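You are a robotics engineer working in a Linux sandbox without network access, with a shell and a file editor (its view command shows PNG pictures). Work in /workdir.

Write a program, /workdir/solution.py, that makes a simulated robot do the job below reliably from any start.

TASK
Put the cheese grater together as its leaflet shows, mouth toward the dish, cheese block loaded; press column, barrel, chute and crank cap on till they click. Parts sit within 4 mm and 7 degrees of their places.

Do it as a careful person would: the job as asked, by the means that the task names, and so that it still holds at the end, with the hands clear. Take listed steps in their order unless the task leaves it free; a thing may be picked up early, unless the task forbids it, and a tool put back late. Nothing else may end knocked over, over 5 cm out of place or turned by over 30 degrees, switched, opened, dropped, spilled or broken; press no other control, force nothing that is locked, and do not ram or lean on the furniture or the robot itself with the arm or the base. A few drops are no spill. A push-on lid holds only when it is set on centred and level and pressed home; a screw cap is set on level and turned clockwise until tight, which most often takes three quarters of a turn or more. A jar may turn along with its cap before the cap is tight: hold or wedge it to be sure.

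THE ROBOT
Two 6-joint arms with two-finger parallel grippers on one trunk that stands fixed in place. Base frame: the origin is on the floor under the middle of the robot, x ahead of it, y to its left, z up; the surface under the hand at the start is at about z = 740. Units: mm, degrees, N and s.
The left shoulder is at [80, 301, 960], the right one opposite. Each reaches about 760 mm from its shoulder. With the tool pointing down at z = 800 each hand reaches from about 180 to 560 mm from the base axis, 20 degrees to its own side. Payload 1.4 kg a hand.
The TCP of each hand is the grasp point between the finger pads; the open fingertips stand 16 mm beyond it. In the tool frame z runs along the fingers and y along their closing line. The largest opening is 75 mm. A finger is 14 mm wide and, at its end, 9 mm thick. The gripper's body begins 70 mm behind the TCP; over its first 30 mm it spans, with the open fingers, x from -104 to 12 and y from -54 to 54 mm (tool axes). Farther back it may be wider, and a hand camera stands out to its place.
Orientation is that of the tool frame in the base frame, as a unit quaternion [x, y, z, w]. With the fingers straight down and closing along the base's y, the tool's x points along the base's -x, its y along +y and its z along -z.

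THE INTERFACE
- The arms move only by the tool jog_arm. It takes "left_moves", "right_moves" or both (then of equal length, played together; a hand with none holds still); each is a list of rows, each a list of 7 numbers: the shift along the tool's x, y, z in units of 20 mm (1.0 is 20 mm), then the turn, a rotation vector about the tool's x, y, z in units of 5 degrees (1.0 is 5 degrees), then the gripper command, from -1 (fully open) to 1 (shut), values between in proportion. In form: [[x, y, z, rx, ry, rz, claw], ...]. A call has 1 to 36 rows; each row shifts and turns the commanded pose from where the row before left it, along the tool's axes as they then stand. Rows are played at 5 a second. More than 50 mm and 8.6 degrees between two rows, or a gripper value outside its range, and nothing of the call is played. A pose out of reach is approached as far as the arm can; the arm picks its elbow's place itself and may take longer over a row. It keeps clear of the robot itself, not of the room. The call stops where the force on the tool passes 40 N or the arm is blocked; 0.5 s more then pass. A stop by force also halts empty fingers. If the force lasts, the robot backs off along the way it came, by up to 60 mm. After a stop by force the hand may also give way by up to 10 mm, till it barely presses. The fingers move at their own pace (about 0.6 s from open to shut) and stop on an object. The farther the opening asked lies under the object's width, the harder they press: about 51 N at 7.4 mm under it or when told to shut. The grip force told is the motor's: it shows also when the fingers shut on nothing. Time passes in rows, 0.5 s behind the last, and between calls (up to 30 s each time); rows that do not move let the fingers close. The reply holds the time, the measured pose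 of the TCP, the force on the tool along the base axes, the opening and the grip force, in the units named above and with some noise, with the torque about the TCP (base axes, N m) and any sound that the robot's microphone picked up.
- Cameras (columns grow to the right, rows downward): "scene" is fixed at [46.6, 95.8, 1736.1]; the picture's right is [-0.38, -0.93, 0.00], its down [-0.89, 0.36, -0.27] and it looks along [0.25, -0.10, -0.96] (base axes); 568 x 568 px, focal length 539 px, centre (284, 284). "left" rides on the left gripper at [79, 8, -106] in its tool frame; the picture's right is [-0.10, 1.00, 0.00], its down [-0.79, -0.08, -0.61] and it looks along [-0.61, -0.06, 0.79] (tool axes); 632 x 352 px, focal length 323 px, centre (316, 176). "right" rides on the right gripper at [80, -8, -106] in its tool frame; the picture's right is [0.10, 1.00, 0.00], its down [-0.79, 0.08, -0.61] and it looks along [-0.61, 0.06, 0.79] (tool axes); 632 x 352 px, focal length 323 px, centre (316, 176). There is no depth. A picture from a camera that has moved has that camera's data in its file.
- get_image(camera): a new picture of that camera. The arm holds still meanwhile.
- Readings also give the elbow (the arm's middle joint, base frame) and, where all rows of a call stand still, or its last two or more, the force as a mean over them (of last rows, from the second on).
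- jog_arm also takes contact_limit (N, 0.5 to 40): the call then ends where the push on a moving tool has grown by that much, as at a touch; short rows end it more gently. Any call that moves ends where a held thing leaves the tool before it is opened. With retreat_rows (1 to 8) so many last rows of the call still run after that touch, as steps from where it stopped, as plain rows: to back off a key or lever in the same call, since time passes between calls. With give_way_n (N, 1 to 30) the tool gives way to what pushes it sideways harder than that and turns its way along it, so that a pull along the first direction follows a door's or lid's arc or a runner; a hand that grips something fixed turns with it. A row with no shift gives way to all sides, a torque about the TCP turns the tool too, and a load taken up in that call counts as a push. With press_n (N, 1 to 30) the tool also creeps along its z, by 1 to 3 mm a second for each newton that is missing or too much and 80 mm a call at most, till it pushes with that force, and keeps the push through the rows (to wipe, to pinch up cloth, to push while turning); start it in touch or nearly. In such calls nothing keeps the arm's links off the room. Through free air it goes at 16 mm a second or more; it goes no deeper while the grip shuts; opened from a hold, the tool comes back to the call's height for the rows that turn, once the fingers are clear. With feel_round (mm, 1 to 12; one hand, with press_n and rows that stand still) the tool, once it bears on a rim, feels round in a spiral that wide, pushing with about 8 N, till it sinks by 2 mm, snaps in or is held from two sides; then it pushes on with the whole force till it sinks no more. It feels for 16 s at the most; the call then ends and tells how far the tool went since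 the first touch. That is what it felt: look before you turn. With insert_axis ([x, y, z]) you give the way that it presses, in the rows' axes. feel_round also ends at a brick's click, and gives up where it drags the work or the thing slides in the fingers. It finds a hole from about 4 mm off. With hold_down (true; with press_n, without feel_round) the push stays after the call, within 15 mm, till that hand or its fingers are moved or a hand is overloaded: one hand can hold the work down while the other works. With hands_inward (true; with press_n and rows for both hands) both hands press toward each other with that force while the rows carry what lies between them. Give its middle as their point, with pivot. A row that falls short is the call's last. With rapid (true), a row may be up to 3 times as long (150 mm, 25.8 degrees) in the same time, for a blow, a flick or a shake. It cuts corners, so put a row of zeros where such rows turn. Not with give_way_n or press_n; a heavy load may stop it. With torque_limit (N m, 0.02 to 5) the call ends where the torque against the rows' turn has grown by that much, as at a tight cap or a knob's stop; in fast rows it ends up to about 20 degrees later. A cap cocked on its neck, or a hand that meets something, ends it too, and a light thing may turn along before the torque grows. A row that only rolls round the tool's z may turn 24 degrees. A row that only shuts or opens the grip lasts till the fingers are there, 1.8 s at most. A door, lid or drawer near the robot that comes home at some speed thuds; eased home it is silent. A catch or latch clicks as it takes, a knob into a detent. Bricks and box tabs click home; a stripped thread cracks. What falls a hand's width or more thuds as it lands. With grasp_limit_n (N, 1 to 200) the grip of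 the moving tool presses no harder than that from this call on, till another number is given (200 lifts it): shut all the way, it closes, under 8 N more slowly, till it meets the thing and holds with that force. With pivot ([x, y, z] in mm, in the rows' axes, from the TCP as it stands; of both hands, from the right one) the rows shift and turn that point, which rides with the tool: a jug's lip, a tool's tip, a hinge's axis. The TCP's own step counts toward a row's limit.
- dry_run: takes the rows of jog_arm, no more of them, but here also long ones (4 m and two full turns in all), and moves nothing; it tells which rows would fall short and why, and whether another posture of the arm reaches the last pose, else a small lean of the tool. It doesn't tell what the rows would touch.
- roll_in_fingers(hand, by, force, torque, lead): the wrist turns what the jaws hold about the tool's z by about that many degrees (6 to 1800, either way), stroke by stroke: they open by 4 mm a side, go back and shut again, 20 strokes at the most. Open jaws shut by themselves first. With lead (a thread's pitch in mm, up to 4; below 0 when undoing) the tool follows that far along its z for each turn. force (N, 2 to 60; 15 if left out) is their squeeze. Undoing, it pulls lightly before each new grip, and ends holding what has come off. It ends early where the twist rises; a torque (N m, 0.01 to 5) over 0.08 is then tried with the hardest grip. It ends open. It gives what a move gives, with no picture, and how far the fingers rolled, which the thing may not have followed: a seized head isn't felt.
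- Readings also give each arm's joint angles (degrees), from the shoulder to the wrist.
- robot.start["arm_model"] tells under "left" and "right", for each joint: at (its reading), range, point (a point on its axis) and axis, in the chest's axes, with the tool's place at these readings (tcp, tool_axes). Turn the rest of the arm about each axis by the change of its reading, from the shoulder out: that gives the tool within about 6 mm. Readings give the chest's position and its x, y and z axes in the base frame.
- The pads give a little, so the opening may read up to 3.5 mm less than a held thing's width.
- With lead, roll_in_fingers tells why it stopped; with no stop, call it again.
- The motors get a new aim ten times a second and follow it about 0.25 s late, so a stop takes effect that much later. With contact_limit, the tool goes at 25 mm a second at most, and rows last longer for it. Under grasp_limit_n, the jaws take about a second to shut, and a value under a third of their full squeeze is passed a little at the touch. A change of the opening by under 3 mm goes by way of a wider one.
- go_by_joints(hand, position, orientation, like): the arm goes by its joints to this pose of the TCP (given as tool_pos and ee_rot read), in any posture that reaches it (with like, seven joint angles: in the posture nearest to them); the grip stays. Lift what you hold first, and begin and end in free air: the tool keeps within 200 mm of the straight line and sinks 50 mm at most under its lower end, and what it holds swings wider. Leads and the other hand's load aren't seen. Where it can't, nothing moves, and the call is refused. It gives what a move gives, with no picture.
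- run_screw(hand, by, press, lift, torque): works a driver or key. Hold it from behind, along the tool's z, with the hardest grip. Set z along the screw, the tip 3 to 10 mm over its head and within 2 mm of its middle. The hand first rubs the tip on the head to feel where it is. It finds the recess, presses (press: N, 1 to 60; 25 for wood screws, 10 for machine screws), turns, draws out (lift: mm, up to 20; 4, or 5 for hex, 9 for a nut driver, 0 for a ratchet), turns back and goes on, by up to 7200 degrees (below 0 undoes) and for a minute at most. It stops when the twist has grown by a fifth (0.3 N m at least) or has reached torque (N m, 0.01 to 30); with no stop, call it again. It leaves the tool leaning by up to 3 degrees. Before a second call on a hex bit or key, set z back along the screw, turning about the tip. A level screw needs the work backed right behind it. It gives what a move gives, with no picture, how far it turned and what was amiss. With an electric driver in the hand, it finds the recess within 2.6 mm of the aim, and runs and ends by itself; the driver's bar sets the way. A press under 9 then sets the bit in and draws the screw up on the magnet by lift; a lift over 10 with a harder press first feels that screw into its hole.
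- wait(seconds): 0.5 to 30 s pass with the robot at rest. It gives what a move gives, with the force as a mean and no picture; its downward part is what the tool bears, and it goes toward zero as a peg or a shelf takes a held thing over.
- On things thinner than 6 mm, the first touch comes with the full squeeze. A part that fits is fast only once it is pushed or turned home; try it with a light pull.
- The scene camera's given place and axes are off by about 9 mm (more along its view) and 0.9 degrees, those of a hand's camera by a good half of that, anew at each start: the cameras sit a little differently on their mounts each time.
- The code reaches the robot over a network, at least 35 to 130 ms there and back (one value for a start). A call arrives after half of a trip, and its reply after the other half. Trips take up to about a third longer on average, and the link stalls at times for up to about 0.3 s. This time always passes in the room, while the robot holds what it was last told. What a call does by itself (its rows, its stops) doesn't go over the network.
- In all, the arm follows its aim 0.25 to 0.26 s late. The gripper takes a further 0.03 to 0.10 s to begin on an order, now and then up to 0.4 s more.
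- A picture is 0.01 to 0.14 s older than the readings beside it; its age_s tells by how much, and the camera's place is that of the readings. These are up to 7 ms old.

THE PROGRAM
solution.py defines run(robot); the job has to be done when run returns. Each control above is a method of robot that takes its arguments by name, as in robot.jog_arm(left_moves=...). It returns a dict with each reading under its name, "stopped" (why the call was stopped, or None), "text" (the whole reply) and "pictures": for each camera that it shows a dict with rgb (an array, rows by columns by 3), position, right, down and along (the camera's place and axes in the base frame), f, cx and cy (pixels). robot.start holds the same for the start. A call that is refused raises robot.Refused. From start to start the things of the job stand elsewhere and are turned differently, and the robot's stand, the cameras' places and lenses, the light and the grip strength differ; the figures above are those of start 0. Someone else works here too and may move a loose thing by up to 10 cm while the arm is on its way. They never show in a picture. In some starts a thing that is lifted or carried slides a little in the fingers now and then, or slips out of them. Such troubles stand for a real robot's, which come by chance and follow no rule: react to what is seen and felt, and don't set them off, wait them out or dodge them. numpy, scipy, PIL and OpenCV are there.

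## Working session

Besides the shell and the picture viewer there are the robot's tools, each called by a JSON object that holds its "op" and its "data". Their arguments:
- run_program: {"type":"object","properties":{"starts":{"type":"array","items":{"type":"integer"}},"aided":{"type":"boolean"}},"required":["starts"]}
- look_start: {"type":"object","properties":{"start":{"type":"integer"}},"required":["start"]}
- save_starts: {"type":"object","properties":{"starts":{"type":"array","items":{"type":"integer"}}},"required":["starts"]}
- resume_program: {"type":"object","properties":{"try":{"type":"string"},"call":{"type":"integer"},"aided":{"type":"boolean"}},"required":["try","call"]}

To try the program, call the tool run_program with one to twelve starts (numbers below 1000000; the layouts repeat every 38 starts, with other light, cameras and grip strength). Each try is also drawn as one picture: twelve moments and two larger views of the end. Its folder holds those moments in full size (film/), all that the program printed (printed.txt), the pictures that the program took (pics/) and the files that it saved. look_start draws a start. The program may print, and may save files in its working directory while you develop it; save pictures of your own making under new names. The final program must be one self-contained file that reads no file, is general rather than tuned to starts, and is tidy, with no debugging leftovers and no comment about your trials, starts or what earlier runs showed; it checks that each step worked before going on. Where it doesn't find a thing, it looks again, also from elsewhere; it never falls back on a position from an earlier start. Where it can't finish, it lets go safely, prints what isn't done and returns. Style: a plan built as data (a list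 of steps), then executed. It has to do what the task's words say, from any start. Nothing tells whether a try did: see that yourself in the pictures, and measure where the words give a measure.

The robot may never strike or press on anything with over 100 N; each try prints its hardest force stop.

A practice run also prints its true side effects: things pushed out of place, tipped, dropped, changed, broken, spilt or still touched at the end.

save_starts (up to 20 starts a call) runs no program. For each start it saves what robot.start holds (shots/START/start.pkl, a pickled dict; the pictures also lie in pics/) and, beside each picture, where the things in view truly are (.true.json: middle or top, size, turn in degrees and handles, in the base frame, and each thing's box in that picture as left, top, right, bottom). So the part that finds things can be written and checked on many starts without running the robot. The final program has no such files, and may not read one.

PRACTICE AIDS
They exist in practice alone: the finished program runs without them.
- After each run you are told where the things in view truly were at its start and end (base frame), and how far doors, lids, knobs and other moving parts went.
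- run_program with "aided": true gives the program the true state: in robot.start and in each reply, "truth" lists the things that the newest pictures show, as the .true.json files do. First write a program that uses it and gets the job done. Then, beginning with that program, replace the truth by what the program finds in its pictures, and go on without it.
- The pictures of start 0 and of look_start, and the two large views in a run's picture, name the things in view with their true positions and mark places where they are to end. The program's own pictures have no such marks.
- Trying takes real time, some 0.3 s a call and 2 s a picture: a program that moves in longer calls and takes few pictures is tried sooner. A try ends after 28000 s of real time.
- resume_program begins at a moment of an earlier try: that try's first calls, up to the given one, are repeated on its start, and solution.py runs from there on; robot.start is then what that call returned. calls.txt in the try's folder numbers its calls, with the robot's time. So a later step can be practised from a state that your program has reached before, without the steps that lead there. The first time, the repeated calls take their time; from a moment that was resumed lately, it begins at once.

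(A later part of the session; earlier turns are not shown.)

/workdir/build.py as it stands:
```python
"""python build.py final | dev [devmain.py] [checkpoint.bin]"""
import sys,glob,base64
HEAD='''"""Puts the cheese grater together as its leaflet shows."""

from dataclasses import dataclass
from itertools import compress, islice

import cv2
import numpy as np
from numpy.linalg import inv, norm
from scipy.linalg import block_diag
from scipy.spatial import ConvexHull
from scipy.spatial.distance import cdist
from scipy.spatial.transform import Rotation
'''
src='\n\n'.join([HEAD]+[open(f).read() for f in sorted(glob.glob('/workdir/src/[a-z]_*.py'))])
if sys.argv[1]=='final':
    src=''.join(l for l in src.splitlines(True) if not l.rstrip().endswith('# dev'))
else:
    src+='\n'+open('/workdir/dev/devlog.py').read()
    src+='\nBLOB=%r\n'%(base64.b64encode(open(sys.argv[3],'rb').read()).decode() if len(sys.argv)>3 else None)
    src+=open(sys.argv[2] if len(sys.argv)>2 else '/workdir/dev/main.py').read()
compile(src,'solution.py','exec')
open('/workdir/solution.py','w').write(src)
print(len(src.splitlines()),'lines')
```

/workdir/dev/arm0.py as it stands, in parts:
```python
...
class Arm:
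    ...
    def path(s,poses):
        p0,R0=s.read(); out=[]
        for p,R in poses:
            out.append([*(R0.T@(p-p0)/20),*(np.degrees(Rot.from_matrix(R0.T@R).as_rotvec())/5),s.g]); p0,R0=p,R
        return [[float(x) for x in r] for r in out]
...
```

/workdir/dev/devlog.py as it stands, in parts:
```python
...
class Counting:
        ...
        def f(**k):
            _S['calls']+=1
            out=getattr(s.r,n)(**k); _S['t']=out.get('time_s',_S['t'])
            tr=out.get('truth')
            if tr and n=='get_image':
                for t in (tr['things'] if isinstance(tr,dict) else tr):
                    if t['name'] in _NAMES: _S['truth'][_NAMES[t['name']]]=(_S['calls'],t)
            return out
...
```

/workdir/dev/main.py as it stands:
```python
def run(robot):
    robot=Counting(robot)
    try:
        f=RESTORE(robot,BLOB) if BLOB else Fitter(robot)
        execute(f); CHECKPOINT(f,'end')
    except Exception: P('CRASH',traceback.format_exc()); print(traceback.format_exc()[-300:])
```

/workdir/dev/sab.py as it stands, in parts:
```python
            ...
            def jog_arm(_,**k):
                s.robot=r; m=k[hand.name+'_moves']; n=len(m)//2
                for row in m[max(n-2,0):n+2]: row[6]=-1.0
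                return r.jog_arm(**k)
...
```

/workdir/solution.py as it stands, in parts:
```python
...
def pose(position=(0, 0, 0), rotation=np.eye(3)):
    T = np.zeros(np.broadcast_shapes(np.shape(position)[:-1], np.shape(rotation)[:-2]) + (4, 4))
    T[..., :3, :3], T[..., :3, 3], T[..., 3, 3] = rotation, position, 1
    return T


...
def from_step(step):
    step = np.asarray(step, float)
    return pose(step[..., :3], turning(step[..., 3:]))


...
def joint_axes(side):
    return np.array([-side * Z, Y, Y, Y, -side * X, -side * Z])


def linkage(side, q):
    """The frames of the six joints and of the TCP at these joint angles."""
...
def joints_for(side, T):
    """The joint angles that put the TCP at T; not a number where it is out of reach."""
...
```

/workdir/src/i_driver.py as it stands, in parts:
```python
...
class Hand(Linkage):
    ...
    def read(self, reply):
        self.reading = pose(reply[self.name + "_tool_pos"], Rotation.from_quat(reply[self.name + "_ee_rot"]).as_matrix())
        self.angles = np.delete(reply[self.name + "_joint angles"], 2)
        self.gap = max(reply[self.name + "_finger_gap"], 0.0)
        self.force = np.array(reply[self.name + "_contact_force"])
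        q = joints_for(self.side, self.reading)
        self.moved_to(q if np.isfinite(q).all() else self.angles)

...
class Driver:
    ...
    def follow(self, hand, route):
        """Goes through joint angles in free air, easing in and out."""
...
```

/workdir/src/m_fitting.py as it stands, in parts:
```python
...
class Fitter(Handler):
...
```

{"op": "run_program", "data": {"starts": [106], "aided": true}}

```text
start 106: the program ran to its end; ended at 63 s after 53 calls; force stops 0; side effects: none; picture: runs/024_start106/film.png
truly, at the start (base frame, mm): grater foot middle [288.0, 81.0, 758.0], turned 6.0 degrees; cheese dish middle [357.0, -55.0, 757.0], turned -119.0 degrees; grater drum middle [270.0, 331.0, 788.0], turned -103.0 degrees; grater crank middle [410.0, 318.0, 759.0], turned 16.0 degrees; cheese block middle [456.0, 121.0, 758.0], turned -9.0 degrees; cheese pusher middle [327.0, -147.0, 771.0], turned 155.0 degrees; grater column middle [271.0, 209.0, 774.0], turned -143.0 degrees; grater barrel middle [357.0, 214.0, 783.0], turned -142.0 degrees; crank cap middle [517.0, 33.0, 747.0], turned 61.0 degrees; feed chute middle [475.0, -83.0, 761.0], turned -137.0 degrees; mill hopper middle [365.0, -280.0, 770.0], turned 0.0 degrees; cast iron pot middle [335.0, -485.0, 778.0], turned -90.0 degrees; cross bar middle [530.0, -460.0, 751.0], turned -180.0 degrees; sieve disc middle [300.0, -665.0, 751.0], turned 90.0 degrees; mill paddle middle [435.0, -670.0, 786.0], turned 120.0 degrees; mill crank middle [535.0, -641.0, 760.0], turned -90.0 degrees
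truly, at the end (base frame, mm): grater foot middle [288.0, 81.0, 758.0], turned 6.0 degrees; cheese dish middle [357.0, -55.0, 757.0], turned -119.0 degrees; grater drum middle [270.0, 331.0, 788.0], turned -103.0 degrees; grater crank middle [410.0, 318.0, 759.0], turned 16.0 degrees; cheese block middle [456.0, 121.0, 758.0], turned -9.0 degrees; cheese pusher middle [327.0, -147.0, 771.0], turned 155.0 degrees; grater column middle [271.0, 209.0, 774.0], turned -143.0 degrees; grater barrel middle [357.0, 214.0, 783.0], turned -142.0 degrees; crank cap middle [517.0, 33.0, 747.0], turned 61.0 degrees; feed chute middle [475.0, -83.0, 761.0], turned -137.0 degrees; mill hopper middle [365.0, -280.0, 770.0], turned 0.0 degrees; cross bar middle [530.0, -460.0, 751.0], turned -180.0 degrees; bean mill leaflet middle [704.0, -485.0, 873.0], turned -90.0 degrees; cheese grater leaflet middle [691.0, 100.0, 873.0], turned -89.0 degrees; cast iron pot middle [335.0, -485.0, 778.0], turned -90.0 degrees
.05  0.09  0.11  0.47  0.41
short  -6.0 ask  0.00  0.15  0.08 -0.55 | got -0.09  0.55 -0.17 -0.13 | lag -0.05  0.03 -0.18 -0.69  0.45 | est -0.02 -0.07 -0.26 -2.79  0.21
short  -7.1 ask  0.21 -0.36  0.82 -0.62 | got  0.09 -0.07  0.34 -0.43 | lag  0.06 -0.33  0.34 -0.91  0.45 | est -0.04  0.05  0.13  1.09  0.26
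short  -8.2 ask  0.00  0.12  0.15 -0.21 | got -0.08  0.01  0.24 -0.25 | lag  0.16 -0.22  0.19 -0.92  0.45 | est -0.00  0.09  0.10  0.35  0.15
short  -9.3 ask -0.02  0.06  0.25 -0.18 | got  0.13  0.09  0.13 -0.14 | lag  0.04 -0.16  0.24 -0.80  0.45 | est -0.02  0.06  0.10  0.62  0.21
short -11.5 ask  0.00 -0.06  0.25 -0.39 | got -0.12 -0.15  0.72 -0.65 | lag  0.14 -0.12 -0.11 -0.69  0.45 | est -0.01  0.06  0.17  1.54  0.08
at [10.3 44.6 51.3 69.  96.8 23.4] [ 530.4 -216.5  938.5]
short  11.3 ask  0.00  0.47  0.00 -0.60 | got  0.00  0.26 -0.61  0.13 | lag  0.08  0.11  0.49 -0.73 -0.33 | est  0.04 -0.20 -0.34 -3.90 -0.13
short  12.5 ask  0.04 -0.35  0.04  0.08 | got -0.08 -0.08 -0.08 -0.09 | lag  0.22 -0.24  0.73 -0.65 -0.33 | est  0.00  0.09  0.21  2.60 -0.05
short  11.4 ask -0.04 -0.11 -0.03  0.05 | got  0.09 -0.46  1.04 -0.42 | lag  0.07  0.06 -0.10 -0.30 -0.43 | est -0.05  0.26  0.40  3.96  0.21
short  11.0 ask  0.05  0.24  0.00  0.00 | got -0.04  0.14 -0.18 -0.00 | lag  0.12  0.20 -0.00 -0.30 -0.33 | est  0.05 -0.08 -0.15 -1.72 -0.33
short   7.2 ask -0.01 -0.00  0.34  0.00 | got  0.06 -0.37  1.45 -0.56 | lag  0.11  0.49 -1.06  0.20 -0.33 | est  0.03 -0.05  0.00  0.40 -0.04
short   7.5 ask -0.03  0.22  0.25  0.00 | got -0.11  0.13 -0.30  0.14 | lag  0.18  0.61 -0.71  0.20 -0.33 | est  0.05  0.15  0.19  1.70 -0.32
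short   7.8 ask  0.02  0.02  0.02  0.00 | got  0.16  0.17 -0.35  0.08 | lag  0.10  0.54 -0.39  0.10 -0.43 | est  0.09 -0.21 -0.38 -4.17 -0.43
short   8.0 ask -0.20 -0.06 -0.04  0.00 | got -0.20  0.00 -0.05  0.03 | lag -0.00  0.48 -0.43  0.20 -0.43 | est -0.07  0.19  0.19  1.46  0.35
short   8.0 ask  0.26 -0.00  0.01  0.00 | got  0.21  0.05 -0.08  0.02 | lag  0.06  0.47 -0.32  0.20 -0.43 | est  0.01 -0.14 -0.23 -2.48 -0.01
short   9.5 ask -0.20 -0.04 -0.03  0.00 | got -0.21  0.00 -0.31 -0.02 | lag  0.05  0.33 -0.06  0.10 -0.43 | est  0.02 -0.21 -0.37 -4.08 -0.02
short   9.1 ask  0.20  0.09 -0.32  0.82 | got  0.14 -0.05  0.17 -0.01 | lag  0.15  0.52 -0.48  0.92 -0.43 | est  0.02  0.13  0.15  1.27 -0.11
short   9.3 ask -0.05 -0.06  0.05 -0.10 | got  0.10  0.08 -0.20  0.27 | lag  0.00  0.46 -0.43  0.73 -0.43 | est  0.01 -0.11 -0.20 -2.27  0.01
```

```bash
cd /workdir; cut -c1-150 runs/024_start106/printed.txt | head -26
```

```text
at [53.  45.1 50.3 70.6 95.5 22.6] [345.1  79.3 937.2]
short  15.5 ask  0.06  0.69 -0.97  0.81 | got  0.03  0.56 -1.45  1.05 | lag  0.14  0.45 -0.12  0.61  0.31 | est  0.04 -0.10 -0.25 -3.11 -0.13
short  15.6 ask -0.02 -0.06 -0.18  0.28 | got -0.02  0.31 -0.63  0.89 | lag  0.12  0.08  0.40 -0.02  0.31 | est  0.04 -0.11 -0.24 -3.08 -0.13
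short  16.1 ask  0.01 -0.31  0.17 -1.14 | got  0.09 -0.02 -0.07 -0.16 | lag  0.13 -0.33  0.87 -1.26  0.31 | est  0.05 -0.21 -0.32 -3.59 -0.20
short  17.7 ask -0.05  0.14 -0.39  0.39 | got -0.10  0.13 -0.55  0.16 | lag  0.08 -0.29  0.88 -0.86  0.31 | est  0.02 -0.20 -0.30 -3.19 -0.14
short  19.1 ask  0.10  0.06 -0.35  0.26 | got  0.07  0.09 -0.45  0.12 | lag  0.18 -0.14  0.83 -0.60  0.31 | est  0.03  0.08  0.11  1.09 -0.16
short  22.8 ask -0.05 -0.29  0.02  0.00 | got -0.01  0.00 -0.80  0.14 | lag  0.13 -0.73  1.94 -1.00  0.31 | est  0.01 -0.23 -0.34 -3.65 -0.03
short  23.2 ask -0.02  1.05 -2.23  2.76 | got -0.02  0.56 -1.22  2.04 | lag  0.11 -0.08  0.81 -0.14  0.31 | est -0.04 -0.25 -0.40 -4.49  0.15
short  24.4 ask  0.05 -0.45  0.29 -1.22 | got  0.11  0.41 -0.98  0.35 | lag  0.06 -0.83  1.70 -1.47  0.31 | est  0.00  0.09  0.15  1.73 -0.08
short  23.2 ask -0.21 -0.03 -0.04  0.08 | got -0.14 -0.27  0.76 -0.43 | lag -0.05 -0.76  1.26 -1.19  0.21 | est  0.01  0.14  0.27  3.29  0.01
short  21.8 ask  0.23  0.09  0.06 -0.11 | got  0.22  0.02  0.29 -0.29 | lag -0.02 -0.57  1.02 -1.00  0.21 | est  0.02  0.14  0.24  2.83 -0.04
short  21.9 ask -0.17 -0.22  0.51 -0.41 | got -0.17 -0.19  0.32 -0.31 | lag  0.01 -0.88  1.54 -1.41  0.21 | est -0.02 -0.07  0.04  1.34  0.15
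short  18.9 ask  0.12  0.30 -0.37  0.34 | got  0.12 -0.06  0.77 -0.29 | lag  0.02 -0.29  0.06 -0.46  0.21 | est  0.01  0.17  0.38  4.73  0.12
at [52.9 24.4 85.  66.1 96.  22.7] [276.6 -15.1 930.7]
short  10.9 ask  0.00  0.00  0.26 -0.35 | got -0.03 -0.06  0.32 -0.11 | lag -0.06 -0.26  0.21 -0.79  0.45 | est -0.01  0.10  0.17  1.14  0.09
short   8.9 ask  0.19  0.52  0.07 -0.11 | got  0.09  0.01  0.44 -0.44 | lag  0.03  0.26 -0.12 -0.50  0.45 | est  0.03  0.07  0.05 -0.09 -0.20
short   6.8 ask -0.15  0.04  0.34 -0.39 | got -0.06  0.18  0.23 -0.26 | lag -0.03  0.20 -0.28 -0.49  0.45 | est -0.02  0.12  0.10  0.12  0.20
short   3.9 ask  0.14 -0.02  0.66 -0.59 | got  0.04 -0.16  0.89 -0.73 | lag  0.02  0.28 -0.33 -0.38  0.45 | est -0.04  0.07  0.07  0.11  0.36
short   2.0 ask  0.00  0.15  0.04 -0.59 | got  0.02  0.30 -0.02 -0.53 | lag  0.12  0.13 -0.29 -0.47  0.45 | est  0.03 -0.08 -0.16 -1.34 -0.06
short  -0.5 ask -0.04  0.06  0.66 -0.38 | got  0.04  0.00  0.59 -0.34 | lag -0.02  0.19 -0.32 -0.45  0.45 | est -0.02  0.07  0.08  0.35  0.19
short  -3.4 ask -0.13  0.08  0.56 -0.60 | got -0.05 -0.05  0.73 -0.77 | lag -0.05  0.28 -0.36 -0.35  0.45 | est -0.05  0.09  0.11  0.47  0.41
short  -6.0 ask  0.00  0.15  0.08 -0.55 | got -0.09  0.55 -0.17 -0.13 | lag -0.05  0.03 -0.18 -0.69  0.45 | est -0.02 -0.07 -0.26 -2.79  0.21
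short  -7.1 ask  0.21 -0.36  0.82 -0.62 | got  0.09 -0.07  0.34 -0.43 | lag  0.06 -0.33  0.34 -0.91  0.45 | est -0.04  0.05  0.13  1.09  0.26
short  -8.2 ask  0.00  0.12  0.15 -0.21 | got -0.08  0.01  0.24 -0.25 | lag  0.16 -0.22  0.19 -0.92  0.45 | est -0.00  0.09  0.10  0.35  0.15
short  -9.3 ask -0.02  0.06  0.25 -0.18 | got  0.13  0.09  0.13 -0.14 | lag  0.04 -0.16  0.24 -0.80  0.45 | est -0.02  0.06  0.10  0.62  0.21
short -11.5 ask  0.00 -0.06  0.25 -0.39 | got -0.12 -0.15  0.72 -0.65 | lag  0.14 -0.12 -0.11 -0.69  0.45 | est -0.01  0.06  0.17  1.54  0.08
```

```bash
cd /workdir; cat > dev/exp3.py <<'EOF'
def run(robot):
    robot=Counting(robot); f=Fitter(robot); rec=[]
    h=f.hands[1]
    def J(tag,steps):
        rows=[[*(np.array(r)/[20,20,20,5,5,5]).tolist(),-1.0] for r in steps]
        r=robot.jog_arm(right_moves=rows); r.pop('pictures',None); r.pop('truth',None); rec.append((tag,steps,r)); h.read(r)
    Z6=np.zeros(6)
    def W(tag,v): J(tag,[np.r_[h.reading[:3,:3].T@np.array(v,float),0,0,0],Z6])
    for q in ([0,45,51,70,90,0],[0,20,90,66,90,0]):
        q=np.array(q,float); h.lag*=0
        f.follow(h,[h.q,q+(0,-12,0,0,0,0),q]); J('begin',[Z6]*3)
        for k in range(3): J('still',[Z6]*2)
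        for k in range(8): W('tiny',(0,0,0.01*(-1)**k))
        for k in range(10): W('out',(0.5,0,0))
        for k in range(10): W('in',(-0.5,0,0))
        for k in range(10): W('down',(0,0,-1))
    pickle.dump(rec,open('log.pkl','wb'))
EOF
python build.py dev dev/exp3.py
```

```text
2477 lines
```

{"op": "run_program", "data": {"starts": [106], "aided": true}}

```text
start 106: the program ran to its end; ended at 91 s after 86 calls; force stops 0; side effects: none; picture: runs/025_start106/film.png
truly, at the start (base frame, mm): grater foot middle [288.0, 81.0, 758.0], turned 6.0 degrees; cheese dish middle [357.0, -55.0, 757.0], turned -119.0 degrees; grater drum middle [270.0, 331.0, 788.0], turned -103.0 degrees; grater crank middle [410.0, 318.0, 759.0], turned 16.0 degrees; cheese block middle [456.0, 121.0, 758.0], turned -9.0 degrees; cheese pusher middle [327.0, -147.0, 771.0], turned 155.0 degrees; grater column middle [271.0, 209.0, 774.0], turned -143.0 degrees; grater barrel middle [357.0, 214.0, 783.0], turned -142.0 degrees; crank cap middle [517.0, 33.0, 747.0], turned 61.0 degrees; feed chute middle [475.0, -83.0, 761.0], turned -137.0 degrees; mill hopper middle [365.0, -280.0, 770.0], turned 0.0 degrees; cast iron pot middle [335.0, -485.0, 778.0], turned -90.0 degrees; cross bar middle [530.0, -460.0, 751.0], turned -180.0 degrees; sieve disc middle [300.0, -665.0, 751.0], turned 90.0 degrees; mill paddle middle [435.0, -670.0, 786.0], turned 120.0 degrees; mill crank middle [535.0, -641.0, 760.0], turned -90.0 degrees
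truly, at the end (base frame, mm): grater foot middle [288.0, 81.0, 758.0], turned 6.0 degrees; cheese dish middle [357.0, -55.0, 757.0], turned -119.0 degrees; grater drum middle [270.0, 331.0, 788.0], turned -103.0 degrees; grater crank middle [410.0, 318.0, 759.0], turned 16.0 degrees; cheese block middle [456.0, 121.0, 758.0], turned -9.0 degrees; cheese pusher middle [327.0, -147.0, 771.0], turned 155.0 degrees; grater column middle [271.0, 209.0, 774.0], turned -143.0 degrees; grater barrel middle [357.0, 214.0, 783.0], turned -142.0 degrees; crank cap middle [517.0, 33.0, 747.0], turned 61.0 degrees; feed chute middle [475.0, -83.0, 761.0], turned -137.0 degrees; mill hopper middle [365.0, -280.0, 770.0], turned 0.0 degrees; cast iron pot middle [335.0, -485.0, 778.0], turned -90.0 degrees; cross bar middle [530.0, -460.0, 751.0], turned -180.0 degrees; bean mill leaflet middle [704.0, -485.0, 873.0], turned -90.0 degrees; mill paddle middle [435.0, -670.0, 786.0], turned 120.0 degrees; mill crank middle [535.0, -641.0, 760.0], turned -90.0 degrees
```

```bash
cd /workdir; cat > dev/an5.py <<'EOF'
import pickle,sys,glob; sys.path.insert(0,'/workdir')
from solution import *
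rec=pickle.load(open(sys.argv[1]+'/log.pkl','rb'))
fm=lambda v,p=1:' '.join(f'{x:5.{p}f}' for x in v)
for tag,steps,r in rec:
    T=pose(r['right_tool_pos'],Rotation.from_quat(r['right_ee_rot']).as_matrix()); a=np.delete(r['right_joint angles'],2)
    if tag=='begin': cmd=T.copy(); a0=a; q0=joints_for(-1,T); T0=T
    for s in steps: cmd=cmd@from_step(s)
    F=np.array(r['right_contact_force']); M=np.array(r['right_wrist_torque']); fr=linkage(-1,joints_for(-1,T))
    ax=np.array([x[:3,:3]@b for x,b in zip(fr,joint_axes(-1))]); lev=np.array([fr[-1][:3,3]-x[:3,3] for x in fr[:6]])/1000
    print(f'{tag:5s}',fm((T-T0)[[0,2],3]),'| cmd',fm((joints_for(-1,cmd)-q0)[1:4]),'| q',fm((a-a0)[1:4]),'| tau',fm(-(np.cross(ax,lev)@F+ax@M)[1:4]))
EOF
python dev/an5.py runs/025_start106
```

```text
begin   0.0   0.0 | cmd   0.0   0.0   0.0 | q   0.0   0.0   0.0 | tau   0.6   0.3  -0.0
still  -0.1  -0.1 | cmd   0.0   0.0   0.0 | q   0.0   0.1   0.0 | tau   0.6   0.1  -0.3
still  -0.1  -0.2 | cmd   0.0   0.0   0.0 | q   0.0   0.1   0.0 | tau   0.8   0.3  -0.3
still  -0.1  -0.3 | cmd   0.0   0.0   0.0 | q   0.0   0.1   0.0 | tau   0.5   0.2  -0.1
tiny   -0.2  -0.5 | cmd   0.0  -0.0   0.0 | q   0.0   0.1   0.0 | tau   0.1  -0.1  -0.2
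tiny   -0.2  -0.5 | cmd   0.0   0.0   0.0 | q   0.0   0.1   0.0 | tau   0.2   0.1   0.0
tiny   -0.2  -0.6 | cmd   0.0  -0.0   0.0 | q   0.0   0.1   0.0 | tau   0.1  -0.1  -0.2
tiny   -0.2  -0.7 | cmd   0.0   0.0   0.0 | q   0.0   0.1   0.0 | tau   0.4   0.1  -0.2
tiny   -0.2  -0.7 | cmd   0.0  -0.0   0.0 | q   0.0   0.1   0.0 | tau   0.2  -0.2  -0.4
tiny   -0.2  -0.8 | cmd   0.0   0.0   0.0 | q   0.0   0.1   0.0 | tau   0.3  -0.0  -0.3
tiny   -0.2  -0.9 | cmd   0.0  -0.0   0.0 | q   0.0   0.1   0.0 | tau   0.4  -0.1  -0.5
tiny   -0.2  -0.9 | cmd  -0.0   0.0  -0.0 | q   0.0   0.1   0.0 | tau   0.0  -0.3  -0.4
out    -0.2  -1.0 | cmd   0.2  -0.3   0.1 | q   0.0   0.1   0.0 | tau   0.1  -0.1  -0.2
out     2.2   0.3 | cmd   0.4  -0.6   0.3 | q   0.3  -0.6   0.0 | tau  -1.1  -2.3  -2.1
out     2.2   0.0 | cmd   0.5  -0.9   0.4 | q   0.3  -0.6   0.0 | tau  -0.9  -1.7  -1.5
out     3.1  -0.7 | cmd   0.7  -1.2   0.5 | q   0.6  -0.9   0.0 | tau  -1.7  -2.4  -1.8
out     5.7  -0.2 | cmd   0.9  -1.6   0.7 | q   1.0  -1.7   0.1 | tau  -1.4  -2.4  -2.0
out     5.7  -0.2 | cmd   1.1  -1.9   0.8 | q   1.0  -1.8   0.1 | tau  -1.1  -2.1  -1.9
out     5.9   0.1 | cmd   1.3  -2.2   0.9 | q   1.0  -1.8   0.1 | tau  -0.7  -1.6  -1.4
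out     6.9  -0.9 | cmd   1.4  -2.5   1.1 | q   1.3  -2.2   0.1 | tau  -0.8  -2.1  -2.0
out     6.9  -0.8 | cmd   1.6  -2.8   1.2 | q   1.4  -2.2   0.1 | tau  -1.3  -2.1  -1.8
out     8.1   0.1 | cmd   1.8  -3.2   1.4 | q   1.7  -2.9   0.5 | tau  -1.2  -2.1  -1.8
in      6.8  -0.7 | cmd   1.6  -2.8   1.2 | q   1.6  -2.7   0.6 | tau   1.1   0.9   0.3
in      6.7  -0.7 | cmd   1.4  -2.5   1.1 | q   1.6  -2.7   0.6 | tau   0.7   0.7   0.4
in      6.7  -0.8 | cmd   1.3  -2.2   0.9 | q   1.6  -2.7   0.6 | tau   0.4   0.4   0.2
in      3.9  -3.8 | cmd   1.1  -1.9   0.8 | q   1.5  -1.8   0.6 | tau   0.6   1.6   1.6
in      2.5  -4.2 | cmd   0.9  -1.6   0.7 | q   1.4  -1.4   0.5 | tau   0.9   2.0   1.9
in      2.5  -4.2 | cmd   0.7  -1.2   0.5 | q   1.4  -1.4   0.5 | tau   0.9   2.0   1.8
in      1.0  -4.9 | cmd   0.5  -0.9   0.4 | q   1.1  -0.8   0.4 | tau   0.4   1.3   1.3
in      0.6  -4.9 | cmd   0.4  -0.6   0.3 | q   0.8  -0.5   0.2 | tau   1.0   2.3   2.1
in      0.6  -5.0 | cmd   0.2  -0.3   0.1 | q   0.8  -0.4   0.2 | tau   1.1   2.3   2.0
in     -0.1  -5.4 | cmd  -0.0   0.0  -0.0 | q   0.6   0.1  -0.1 | tau   0.9   2.0   1.9
down    0.1  -5.5 | cmd  -0.0   0.3  -0.3 | q   0.6   0.1  -0.2 | tau   0.4   1.3   1.3
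down   -0.1  -7.0 | cmd  -0.1   0.6  -0.5 | q   0.5   0.7  -0.5 | tau   0.2   0.8   0.8
down    0.1  -6.9 | cmd  -0.1   0.9  -0.8 | q   0.5   0.7  -0.6 | tau   0.5   1.0   0.9
down   -0.2  -8.1 | cmd  -0.2   1.2  -1.0 | q   0.4   1.0  -0.9 | tau   0.5   1.8   1.8
down   -0.1  -9.2 | cmd  -0.2   1.5  -1.3 | q   0.4   1.3  -1.1 | tau   0.8   1.8   1.6
down   -0.6 -10.5 | cmd  -0.2   1.8  -1.6 | q   0.2   1.9  -1.5 | tau   0.3   1.7   1.8
down   -0.2 -10.8 | cmd  -0.3   2.1  -1.8 | q   0.2   2.0  -1.7 | tau   0.9   2.0   1.8
down    0.3 -11.1 | cmd  -0.3   2.4  -2.1 | q   0.3   2.0  -1.8 | tau   0.2   0.5   0.5
down    0.5 -11.2 | cmd  -0.3   2.6  -2.3 | q   0.3   2.0  -1.9 | tau   0.5   0.8   0.6
down    0.3 -13.2 | cmd  -0.4   2.9  -2.6 | q   0.2   2.5  -2.2 | tau  -0.2   0.4   0.6
begin   0.0   0.0 | cmd   0.0   0.0   0.0 | q   0.0   0.0   0.0 | tau  -0.4  -1.2  -0.9
still   0.1   0.0 | cmd   0.0   0.0   0.0 | q   0.0   0.0   0.0 | tau  -0.0  -0.9  -0.9
still   0.1   0.0 | cmd   0.0   0.0   0.0 | q   0.1   0.0   0.0 | tau  -0.6  -1.3  -0.8
still   0.2   0.0 | cmd   0.0   0.0   0.0 | q   0.1   0.0   0.0 | tau  -0.3  -0.9  -0.6
tiny    0.2   0.0 | cmd  -0.0  -0.0   0.0 | q   0.1   0.0   0.0 | tau  -0.3  -0.8  -0.5
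tiny    0.3   0.0 | cmd   0.0   0.0   0.0 | q   0.1   0.0   0.0 | tau  -0.2  -1.0  -0.8
tiny    0.3   0.0 | cmd  -0.0  -0.0   0.0 | q   0.1   0.0   0.0 | tau  -0.2  -1.1  -0.9
tiny    0.3   0.0 | cmd   0.0   0.0   0.0 | q   0.1   0.0   0.0 | tau  -0.1  -0.7  -0.6
tiny    0.4   0.0 | cmd  -0.0  -0.0   0.0 | q   0.1   0.0   0.0 | tau   0.0  -0.6  -0.6
tiny    0.4   0.0 | cmd   0.0   0.0   0.0 | q   0.1  -0.1   0.0 | tau  -0.3  -0.8  -0.6
tiny    0.4   0.0 | cmd  -0.0  -0.0   0.0 | q   0.1  -0.1   0.0 | tau  -0.1  -0.8  -0.7
tiny    0.4   0.0 | cmd   0.0   0.0   0.0 | q   0.1  -0.1   0.0 | tau  -0.1  -0.6  -0.5
out     0.4   0.0 | cmd   0.1  -0.2   0.0 | q   0.1  -0.1   0.0 | tau  -0.0  -0.4  -0.4
out     0.4   0.0 | cmd   0.2  -0.3   0.1 | q   0.1  -0.1   0.0 | tau  -0.2  -0.5  -0.4
out     1.9   0.8 | cmd   0.3  -0.5   0.1 | q   0.2  -0.4   0.0 | tau  -0.6  -1.7  -1.2
out     2.3   1.2 | cmd   0.4  -0.6   0.2 | q   0.2  -0.5   0.0 | tau  -0.5  -1.1  -0.7
out     2.5   0.6 | cmd   0.6  -0.8   0.2 | q   0.3  -0.5   0.0 | tau  -0.6  -1.6  -1.2
out     3.2   0.2 | cmd   0.7  -0.9   0.2 | q   0.5  -0.7   0.0 | tau  -0.5  -1.5  -1.1
out     3.3   0.2 | cmd   0.8  -1.1   0.3 | q   0.5  -0.8   0.0 | tau  -0.4  -1.5  -1.2
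out     4.6  -0.1 | cmd   0.9  -1.2   0.3 | q   0.8  -1.0   0.0 | tau  -0.4  -1.5  -1.1
out     4.6  -0.1 | cmd   1.0  -1.4   0.4 | q   0.8  -1.0   0.0 | tau  -0.5  -1.6  -1.1
out     6.1   0.3 | cmd   1.1  -1.5   0.4 | q   1.0  -1.3   0.0 | tau  -0.6  -1.6  -1.0
in      6.2   0.3 | cmd   1.0  -1.4   0.4 | q   1.0  -1.4   0.0 | tau  -0.4  -1.4  -1.0
in      5.6   0.0 | cmd   0.9  -1.2   0.3 | q   0.9  -1.2   0.0 | tau   0.8   1.0   0.4
in      5.6   0.0 | cmd   0.8  -1.1   0.3 | q   0.9  -1.2   0.0 | tau   0.4   0.3   0.0
in      3.1  -1.5 | cmd   0.7  -0.9   0.2 | q   0.9  -0.7   0.0 | tau   0.6   1.2   0.7
in      3.1  -1.6 | cmd   0.6  -0.8   0.2 | q   0.9  -0.7   0.0 | tau  -0.0   1.1   1.0
in      3.0  -1.5 | cmd   0.4  -0.6   0.2 | q   0.8  -0.7   0.0 | tau   0.3   1.2   0.9
in      1.8  -1.7 | cmd   0.3  -0.5   0.1 | q   0.7  -0.4   0.0 | tau   0.4   1.6   1.2
in      1.2  -1.7 | cmd   0.2  -0.3   0.1 | q   0.6  -0.3   0.0 | tau   0.4   1.6   1.2
in      0.4  -1.9 | cmd   0.1  -0.1   0.0 | q   0.4  -0.1   0.0 | tau   0.5   1.4   1.0
in      0.3  -1.9 | cmd   0.0   0.0  -0.0 | q   0.4  -0.1   0.0 | tau   0.4   1.3   0.9
down   -0.3  -2.8 | cmd   0.0   0.2  -0.2 | q   0.3   0.4  -0.3 | tau   0.0   0.6   0.6
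down   -0.4  -3.6 | cmd   0.1   0.4  -0.4 | q   0.3   0.6  -0.5 | tau  -0.0   1.3   1.2
down    0.1  -3.5 | cmd   0.1   0.6  -0.7 | q   0.3   0.6  -0.7 | tau   0.5   1.1   0.7
down    0.6  -4.0 | cmd   0.1   0.8  -0.9 | q   0.3   0.6  -0.9 | tau   0.4   0.8   0.5
down   -0.3  -6.2 | cmd   0.1   1.0  -1.1 | q   0.3   1.1  -1.2 | tau   0.0   0.3   0.2
down    0.6  -6.4 | cmd   0.2   1.2  -1.3 | q   0.3   1.1  -1.4 | tau   0.3   0.6   0.4
down    0.5  -6.5 | cmd   0.2   1.3  -1.5 | q   0.3   1.2  -1.4 | tau   0.7   0.9   0.3
down    0.7  -7.8 | cmd   0.2   1.5  -1.8 | q   0.3   1.4  -1.7 | tau   0.3   0.2   0.0
down    0.0  -9.3 | cmd   0.3   1.7  -2.0 | q   0.3   1.8  -2.1 | tau   0.1   0.5   0.4
down    0.0  -9.3 | cmd   0.3   1.9  -2.2 | q   0.3   1.9  -2.1 | tau   0.4   0.7   0.3
```

```bash
cd /workdir; cat src/h_grasps.py src/k_planner.py
```

```text
# ---------------------------------------------------------------- grasps

HOVER = 55.0
STEEP = (0, 15, 23, 30, 37, 44, 50)


@dataclass
class Grip:
    """Fingers round `point`, closing along `across`, with the point `depth` beyond the TCP; `flat` if on flat faces.

    The hand may be tilted from the part's upright about the closing line, either way, by each of `tilts`."""
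    point: tuple
    across: np.ndarray
    width: float
    depth: float = 0.0
    cost: float = 0.0
    flat: bool = True
    tilts: tuple = (*range(0, 181, 15), 22, 37, 52)


GRIPS = {
    "foot": [Grip((45, 0, 25), axis, 22, 12, tilts=(0, 15, 30)) for axis in (X, Y)],
    "dish": [*(Grip(tuple(31.4 * out + 24 * Z), 0.957 * out - 0.29 * Z, 4, 10, flat=False) for out in spokes(12)),
             Grip((0, 0, 8), Y, 60, 10, 8, False)],
    "column": [Grip((0, 0, z), axis, 34, 0, cost) for axis in (X, Y) for z, cost in ((38, 0), (22, 2))],
    "barrel": [Grip((4, 0, 52), Y, 59, flat=False), Grip((4, 0, 80), Y, 33.8, 11, 6), Grip((0, 0, 48), X, 64, 26, 8)],
    "drum": [Grip((0, 0, z), axis, width, depth, 0, False, (10, 30, 42, 54, 60, 90, 105, 120, 135, 150))
             for axis in (X, Y) for z, width, depth in ((52, 50, 0), (5, 54.4, 8))],
    "flange": [Grip((0, 0, -9), Y, 47, 9)],
    "crank": [Grip((-25.2, 0, 7.5), Y, 22, 12), Grip((6, 0, 3), Y, 16.2, 11, 6), Grip((26.2, 0, 27), X, 20, 10, 8, False),
              *(Grip((26.2, 0, 27), out, 20, 10, 8, False, STEEP) for out in spokes(16)[1:8])],
    "cap": [*(Grip((0, 0, 8.5), out, 20.2, 12, 0, False, STEEP) for out in spokes(20)[:10]), Grip((0, 0, 6.5), Y, 20.2, 12, 4, False)],
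    "chute": [Grip((0, 0, z), axis, width, depth, depth) for z, depth in ((28, 0), (10, 8)) for axis, width in ((Y, 40.8), (X, 47))],
    "cheese": [Grip((0, 0, z), axis, width, 10) for z in (6, 30) for axis, width in ((Y, 23.8), (X, 29.8))],
    "pusher": [Grip((0, 0, 54), Y, 37.6, 4), Grip((0, 0, 54), X, 43.6, 4), Grip((0, 0, 28), Y, 26.2, 8), Grip((0, 0, 28), X, 31.6, 8)],
}


class Grasps:
    """Every way of holding one part: the tool's poses in the part's frame, and which can take it `standing` on the table."""

    def __init__(self, name, shape):
        rows = []
        for grip in GRIPS[name]:
            for across in (grip.across, -grip.across):
                down = unit(across * across[2] - Z)
                frame = pose(grip.point, np.c_[np.cross(across, down), across, down])
                for tilt in np.unique(np.outer((1, -1), grip.tilts) % 360):
                    rows.append((frame @ spin(Y, tilt) @ shift(z=-grip.depth), grip.width, grip.cost, grip.flat))
        poses, widths, costs, flats = map(np.array, zip(*rows))
        gaps = np.minimum(widths + (20 if name == "dish" else 14), OPEN)
        opened, shut = (np.array([finger_balls(gap) for gap in openings]) for openings in (gaps, widths))
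        fits = (shape.distance(apply(poses, PALM_BALLS[:, :3])) > PALM_BALLS[:, 3]).all(1)
        if name == "dish":
            x, y, z = np.moveaxis(apply(poses, opened[..., :3]), -1, 0)
            astride = (np.hypot(np.hypot(x, y) - 34.5, z - 33) > opened[..., 3] + 5).all(1) & (poses[:, 2, 2] < -0.7)
            fits &= np.where(widths < 10, astride, poses[:, 2, 2] > 0.55)
        else:
            fits &= (shape.distance(apply(poses, shut[..., :3])) > shut[..., 3] - 1).all(1)
        self.poses, self.widths, self.gaps, self.costs, self.flats = (values[fits] for values in (poses, widths, gaps, costs, flats))
        self.fingers = np.hstack([opened, shut])[fits]
        self.balls = np.hstack([self.fingers, np.broadcast_to(PALM_BALLS, (len(self.fingers), *PALM_BALLS.shape))]).swapaxes(1, 2)
        self.standing = self.heights(self.poses[None])[0] > 0.5

    def heights(self, tools):
        """How high the lowest point of the hand is, for sets of one pose for each grasp."""
        return (tools[..., 2, :3].swapaxes(0, 1) @ self.balls[:, :3] - self.balls[:, 3:]).min(-1).T + tools[..., 2, 3]

    def shun(self, grasp):
        """Makes a grasp, and those much like it, a poorer choice."""
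        distances, angles = apart(self.poses, grasp)
        self.costs = self.costs + 6 * ((distances < 6) & (angles < 10))

    def rate(self, hand, space, places, away):
        """How well the hand can hold the part at each of its places with each grasp, and come and go along `away`."""
        if len(places) > 20:
            return np.vstack([self.rate(hand, space, places[k:k + 20], away) for k in range(0, len(places), 20)])
        tools = places[:, None] @ self.poses
        scores = np.full(tools.shape[:2], -np.inf)
        at, grasp = np.nonzero(self.heights(tools) > TABLE)
        if len(at):
            tools = tools[at, grasp]
            joints = hand.joints_at(np.stack([tools, pose(away) @ tools, tools @ shift(z=-HOVER)]))
            ease = leeway(joints).min(0)
            at, grasp, tools, joints, ease = at[ease > 4], grasp[ease > 4], tools[ease > 4], joints[:, ease > 4], ease[ease > 4]
        if len(at):
            fingers = self.fingers[grasp]
            tips = space.clearance(np.concatenate([apply(tools, fingers[..., :3]), fingers[..., 3:]], -1), 6)
            midway = carried(np.stack([pose(away / 2) @ tools, tools @ shift(z=-HOVER / 2)]), PALM_BALLS)
            body = np.vstack([space.clearance(arm_balls(hand.frames_at(joints), np.zeros((0, 4)))), space.clearance(midway)]).min(0)
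            score = np.minimum(ease, 18) + tips + 0.7 * np.minimum(body, 18) - self.costs[grasp]
            score += 3 * np.minimum(body - 4, 0) + 8 * np.minimum(tips - 1, 0)
            scores[at, grasp] = np.where((tips > 0) & (body > -5), score, -np.inf)
        return scores
# ---------------------------------------------------------------- choosing hands, grasps and stops

LIFT = 45 * Z
YAWS = spin(Z, np.arange(0, 360, 20))


@dataclass
class Move:
    """One carry: which hand takes the part by which of its grasps, and to which goal or first to which stop on the table.

    `tools` are the poses in which a hand will take or leave the part on its whole way."""
    hand: Hand
    grasps: Grasps
    index: int
    score: float
    goal: int = None
    stop: np.ndarray = None
    origin: np.ndarray = None
    tools: np.ndarray = None

    def __post_init__(self):
        self.grasp, self.width, self.gap = (values[self.index] for values in (self.grasps.poses, self.grasps.widths, self.grasps.gaps))


def dragging(start, ends, shares):
    """The poses at these shares of a straight drag over the table, to each of these ends."""
    ends, shares = inv(start) @ ends, np.array(shares)
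    return start @ pose(ends[..., None, :3, 3] * shares[:, None]) @ spin(Z, yaw_of(ends)[..., None] * shares)


def assembled(stand):
    """The poses of the parts of the finished grater, in their order."""
    built = {"foot": stand}
    for seat in SEATS:
        built[seat.part] = built[seat.base] @ seat.at
    return built


class Planner(Cell):
    STOP_COST = 7.0

    def __init__(self, robot):
        super().__init__(robot)
        self.grasps = {name: Grasps(name, self.parts.get(name, self.parts["drum"]).shape) for name in GRIPS}
        self.restlessness, self.waiting = 0.0, []

    def spots(self, part, radius, shunned=None):
        """Spots on the table that are well apart from each other, and by this radius from the other things and some balls."""
        (near, right), (far, left) = self.span
        spots = grid(np.arange(near + max(radius - 25, 0), far + 1, 12), np.arange(right, left + 1, 12), [TABLE + 8])
        space = self.space([part])
        space.balls = shunned
        balls = np.c_[spots, np.full(len(spots), radius)][:, None] + np.outer((0, 2 * part.shape.middle[2] - 20), (0, 0, 1, 0))
        room = space.clearance(balls, 30, table=False)
        room -= 0.01 * norm(spots[:, :2] - (400, 60), axis=1)
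        while room.max() > 6:
            spot = spots[room.argmax()]
            room[norm(spots - spot, axis=1) < 42] = 0
            yield standing(*spot[:2], 0)

    def stops(self, part, shunned=None):
        """For each free spot, the poses in which the part may be left there: upright, as it last lay, or a drum on its side."""
        rests, radius = [YAWS[:5] if part.period == 1 else YAWS], norm(part.shape.corners[:, :2], axis=1).max()
        if part.name == "drum" or part.lay_at[2, 2] < 0.99:
            lying = spin(Y, 92.2) @ spin(Z, (0, 90, 180, 270)) if part.name == "drum" else part.lay_at
            rests += [*part.shape.resting(YAWS[:, None] @ lying)]
            radius = max(radius, 0.82 * part.shape.radius)
        return (spot @ np.vstack(rests) for spot in self.spots(part, radius, shunned))

    def choose(self, part, lift, goals, away, costs, without=()):
        """The first carry on the best way of the part to one of these poses, if need be by way of the table."""
        grasps, space = self.grasps[part.name], self.space([part, *without])

        def rate(places, away):
            return np.hstack([grasps.rate(hand, space, places, away) for hand in self.hands])

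        def weaker(a, b):
            return 0.8 * np.minimum(a, b) + 0.1 * (a + b)

        taking, ending = rate(part.world()[None], lift)[0], rate(goals, away) - costs
        enough = weaker(taking.max(), ending.max()) - self.STOP_COST - 2
        scores = weaker(taking, ending.max(0))
        stops, stopping = [HERE], np.full((1, len(scores)), -np.inf)
        onward, worth = stopping, ending.max(0)
        for tried, places in enumerate(self.stops(part)):
            if scores.max() >= enough - 0.7 * tried:
                break
            stops, stopping, worth = [*stops, *places], np.vstack([stopping, rate(places, LIFT)]), ending.max(0)
            for _ in range(3):
                onward = weaker(stopping, weaker(stopping, worth).max(1, keepdims=True)) - self.STOP_COST
                worth = np.maximum(worth, onward.max(0))
            scores = weaker(taking, worth)
        first = (scores + self.restlessness * self.rng.random(len(scores))).argmax()
        LOG("choose", self, part, taking, ending, stops, scores)  # dev
        side, index = divmod(first, len(grasps.poses))
        move, way = Move(self.hands[side], grasps, index, scores[first]), [(part.world(), first)]
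        while len(way) < 7 and ending[:, grasp := way[-1][1]].max() < onward[:, grasp].max():
            stop = onward[:, grasp].argmax()
            way += [(stops[stop], grasp), (stops[stop], weaker(stopping[stop], worth).argmax())]
        move.goal, move.stop = ending[:, way[-1][1]].argmax(), way[1][0] if way[1:] else None
        move.tools = np.array([place @ grasps.poses[grasp % len(grasps.poses)] for place, grasp in (*way, (goals[move.goal], way[-1][1]))])
        return move

    def grater(self, stand, before):
        """The room with the grater on this stand, as far as it is built when the turn of some part comes."""
        built = assembled(stand)
        placed = [(self.parts[name].shape, built[name]) for name in list(built)[:list(built).index(before)]]
        return Space(self.room, placed + [(part.shape, part.world()) for part in self.scene.known() if part.name == "hopper"])

    def reach_later(self, part, places, stand):
        """How well a part could be picked up from these places when its turn comes."""
        space = self.grater(stand, part.name)
        return np.max([self.grasps[part.name].rate(hand, space, places, LIFT) for hand in self.hands], (0, 2))

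    def hemmed_in(self):
        """The loose parts over which the grater would grow."""
        stand = self.parts["foot"].world()
        return [part for part in self.loose() if part.name != "dish"
                and self.reach_later(part, part.world()[None], stand)[0] < min(self.reach_later(part, part.world()[None], shift(y=999))[0] - 4, 24)]

    def ease(self, stand):
        """How well one hand could work at the crank and the other at the mouth, with the foot standing so."""
        built, space = assembled(stand), self.grater(stand, "drum")
        built["flange"], built["drum"], axis = built["drum"], built["drum"] @ shift(z=-9), built["drum"][:3, 2]

        def rate(name, hand, away):
            grasps = self.grasps[name]
            return grasps.rate(hand, space, built[name][None], away * axis)[0, grasps.standing | (away < 0)].max()

        best = -np.inf
        for hand in self.hands:
            if (crank := rate("crank", hand, 45)) > 0:
                other = self.other(hand)
                best = max(best, min(crank, rate("cap", hand, 35), rate("flange", other, -20), rate("drum", other, -80)))
        return best

    def choose_stand(self):
        """The shortest drag of the foot to where the work is easy, and the loose parts that are in its way."""
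        foot, grasps, loose = self.parts["foot"], self.grasps["foot"], self.loose()
        start = foot.world()
        yaws = [yaw_of(start), *grid((90, -90), (0, 12, -12, 24, -24)).sum(1)]
        x, y, yaw = grid(np.arange(260, 540, 20), np.arange(-60, 200, 20), yaws).T
        ways = dragging(start, standing(x, y, yaw), np.linspace(0, 1, 9))
        corners = apply(ways, foot.shape.corners[foot.shape.corners[:, 2] < 1])
        front = min(self.span[0][0] - 15, corners[0, 0, :, 0].min())
        clear = (self.room.distance(corners) > 25) & (corners[..., 0] > front) & (corners[..., 1] > self.room.mill + 185)
        into = inv(ways)
        hit = np.array([foot.shape.distance(apply(into, np.r_[apply(part.world(), part.shape.middle)[:2], TABLE + 5])).min(1)
                        < norm(part.shape.corners[:, :2], axis=1).max() + 10 for part in loose]).T
        costs = np.add(*apart(start, ways[:, -1])) + 70 * hit.sum(1)
        for k in sorted(np.flatnonzero(clear[:, -1].all(1)), key=costs.__getitem__):
            if self.ease(ways[k, -1]) > 32:
                blockers = list(compress(loose, hit[k]))
                space = self.space([foot, *blockers, self.parts["dish"]] if self.parts["dish"].bearer else [foot, *blockers])
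                scores = np.array([grasps.rate(hand, space, ways[k], 0 * Z).min(0) for hand in self.hands])
                if scores.max() > 15:
                    side, index = np.unravel_index(scores.argmax(), scores.shape)
                    return Move(self.hands[side], grasps, index, scores.max()), ways[k], blockers
        raise Setback("no better place was found for the foot")
```

```bash
cd /workdir; cat > dev/exp3.py <<'EOF'
def run(robot):
    robot=Counting(robot); f=Fitter(robot); rec=[]
    h=f.hands[1]
    def J(tag,steps):
        rows=[[*(np.array(r)/[20,20,20,5,5,5]).tolist(),-1.0] for r in steps]
        r=robot.jog_arm(right_moves=rows); r.pop('pictures',None); r.pop('truth',None); rec.append((tag,steps,r)); h.read(r)
    Z6=np.zeros(6); D=np.r_[0,0,0,0,0,1.5]
    for q in ([0,45,51,70,90,0],):
        q=np.array(q,float); h.lag*=0
        f.follow(h,[h.q,q+(0,-12,0,0,0,0),q]); J('begin',[Z6]*3)
        def W(tag,v): J(tag,[np.r_[h.reading[:3,:3].T@np.array(v,float),0,0,0],D,-D,Z6])
        for k in range(3): J('dith',[D,-D,Z6])
        for k in range(10): W('out',(0.5,0,0))
        for k in range(10): W('in',(-0.5,0,0))
        for k in range(10): W('down',(0,0,-1))
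        for k in range(12): J('pitch',[np.r_[0,0,0,0,0.15,0],Z6])
        for k in range(12): J('roll',[np.r_[0,0,0,0,0,0.15],Z6])
    pickle.dump(rec,open('log.pkl','wb'))
EOF
python build.py dev dev/exp3.py; sed -i "s/'| q',fm((a-a0)\[1:4\]),'| tau'.*/'| q',fm((a-a0)[[1,2,3,5]]))/" dev/an5.py
```

```text
2478 lines
```

{"op": "run_program", "data": {"starts": [106], "aided": true}}

```text
start 106: the program ran to its end; ended at 75 s after 59 calls; force stops 0; side effects: none; picture: runs/026_start106/film.png
truly, at the start (base frame, mm): grater foot middle [288.0, 81.0, 758.0], turned 6.0 degrees; cheese dish middle [357.0, -55.0, 757.0], turned -119.0 degrees; grater drum middle [270.0, 331.0, 788.0], turned -103.0 degrees; grater crank middle [410.0, 318.0, 759.0], turned 16.0 degrees; cheese block middle [456.0, 121.0, 758.0], turned -9.0 degrees; cheese pusher middle [327.0, -147.0, 771.0], turned 155.0 degrees; grater column middle [271.0, 209.0, 774.0], turned -143.0 degrees; grater barrel middle [357.0, 214.0, 783.0], turned -142.0 degrees; crank cap middle [517.0, 33.0, 747.0], turned 61.0 degrees; feed chute middle [475.0, -83.0, 761.0], turned -137.0 degrees; mill hopper middle [365.0, -280.0, 770.0], turned 0.0 degrees; cast iron pot middle [335.0, -485.0, 778.0], turned -90.0 degrees; cross bar middle [530.0, -460.0, 751.0], turned -180.0 degrees; sieve disc middle [300.0, -665.0, 751.0], turned 90.0 degrees; mill paddle middle [435.0, -670.0, 786.0], turned 120.0 degrees; mill crank middle [535.0, -641.0, 760.0], turned -90.0 degrees
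truly, at the end (base frame, mm): grater foot middle [288.0, 81.0, 758.0], turned 6.0 degrees; cheese dish middle [357.0, -55.0, 757.0], turned -119.0 degrees; grater drum middle [270.0, 331.0, 788.0], turned -103.0 degrees; grater crank middle [410.0, 318.0, 759.0], turned 16.0 degrees; cheese block middle [456.0, 121.0, 758.0], turned -9.0 degrees; cheese pusher middle [327.0, -147.0, 771.0], turned 155.0 degrees; grater column middle [271.0, 209.0, 774.0], turned -143.0 degrees; grater barrel middle [357.0, 214.0, 783.0], turned -142.0 degrees; crank cap middle [517.0, 33.0, 747.0], turned 61.0 degrees; feed chute middle [475.0, -83.0, 761.0], turned -137.0 degrees; mill hopper middle [365.0, -280.0, 770.0], turned 0.0 degrees; cross bar middle [530.0, -460.0, 751.0], turned -180.0 degrees; bean mill leaflet middle [704.0, -485.0, 873.0], turned -90.0 degrees; cast iron pot middle [335.0, -485.0, 778.0], turned -90.0 degrees; mill crank middle [535.0, -641.0, 760.0], turned -90.0 degrees; mill paddle middle [435.0, -670.0, 786.0], turned 120.0 degrees
```

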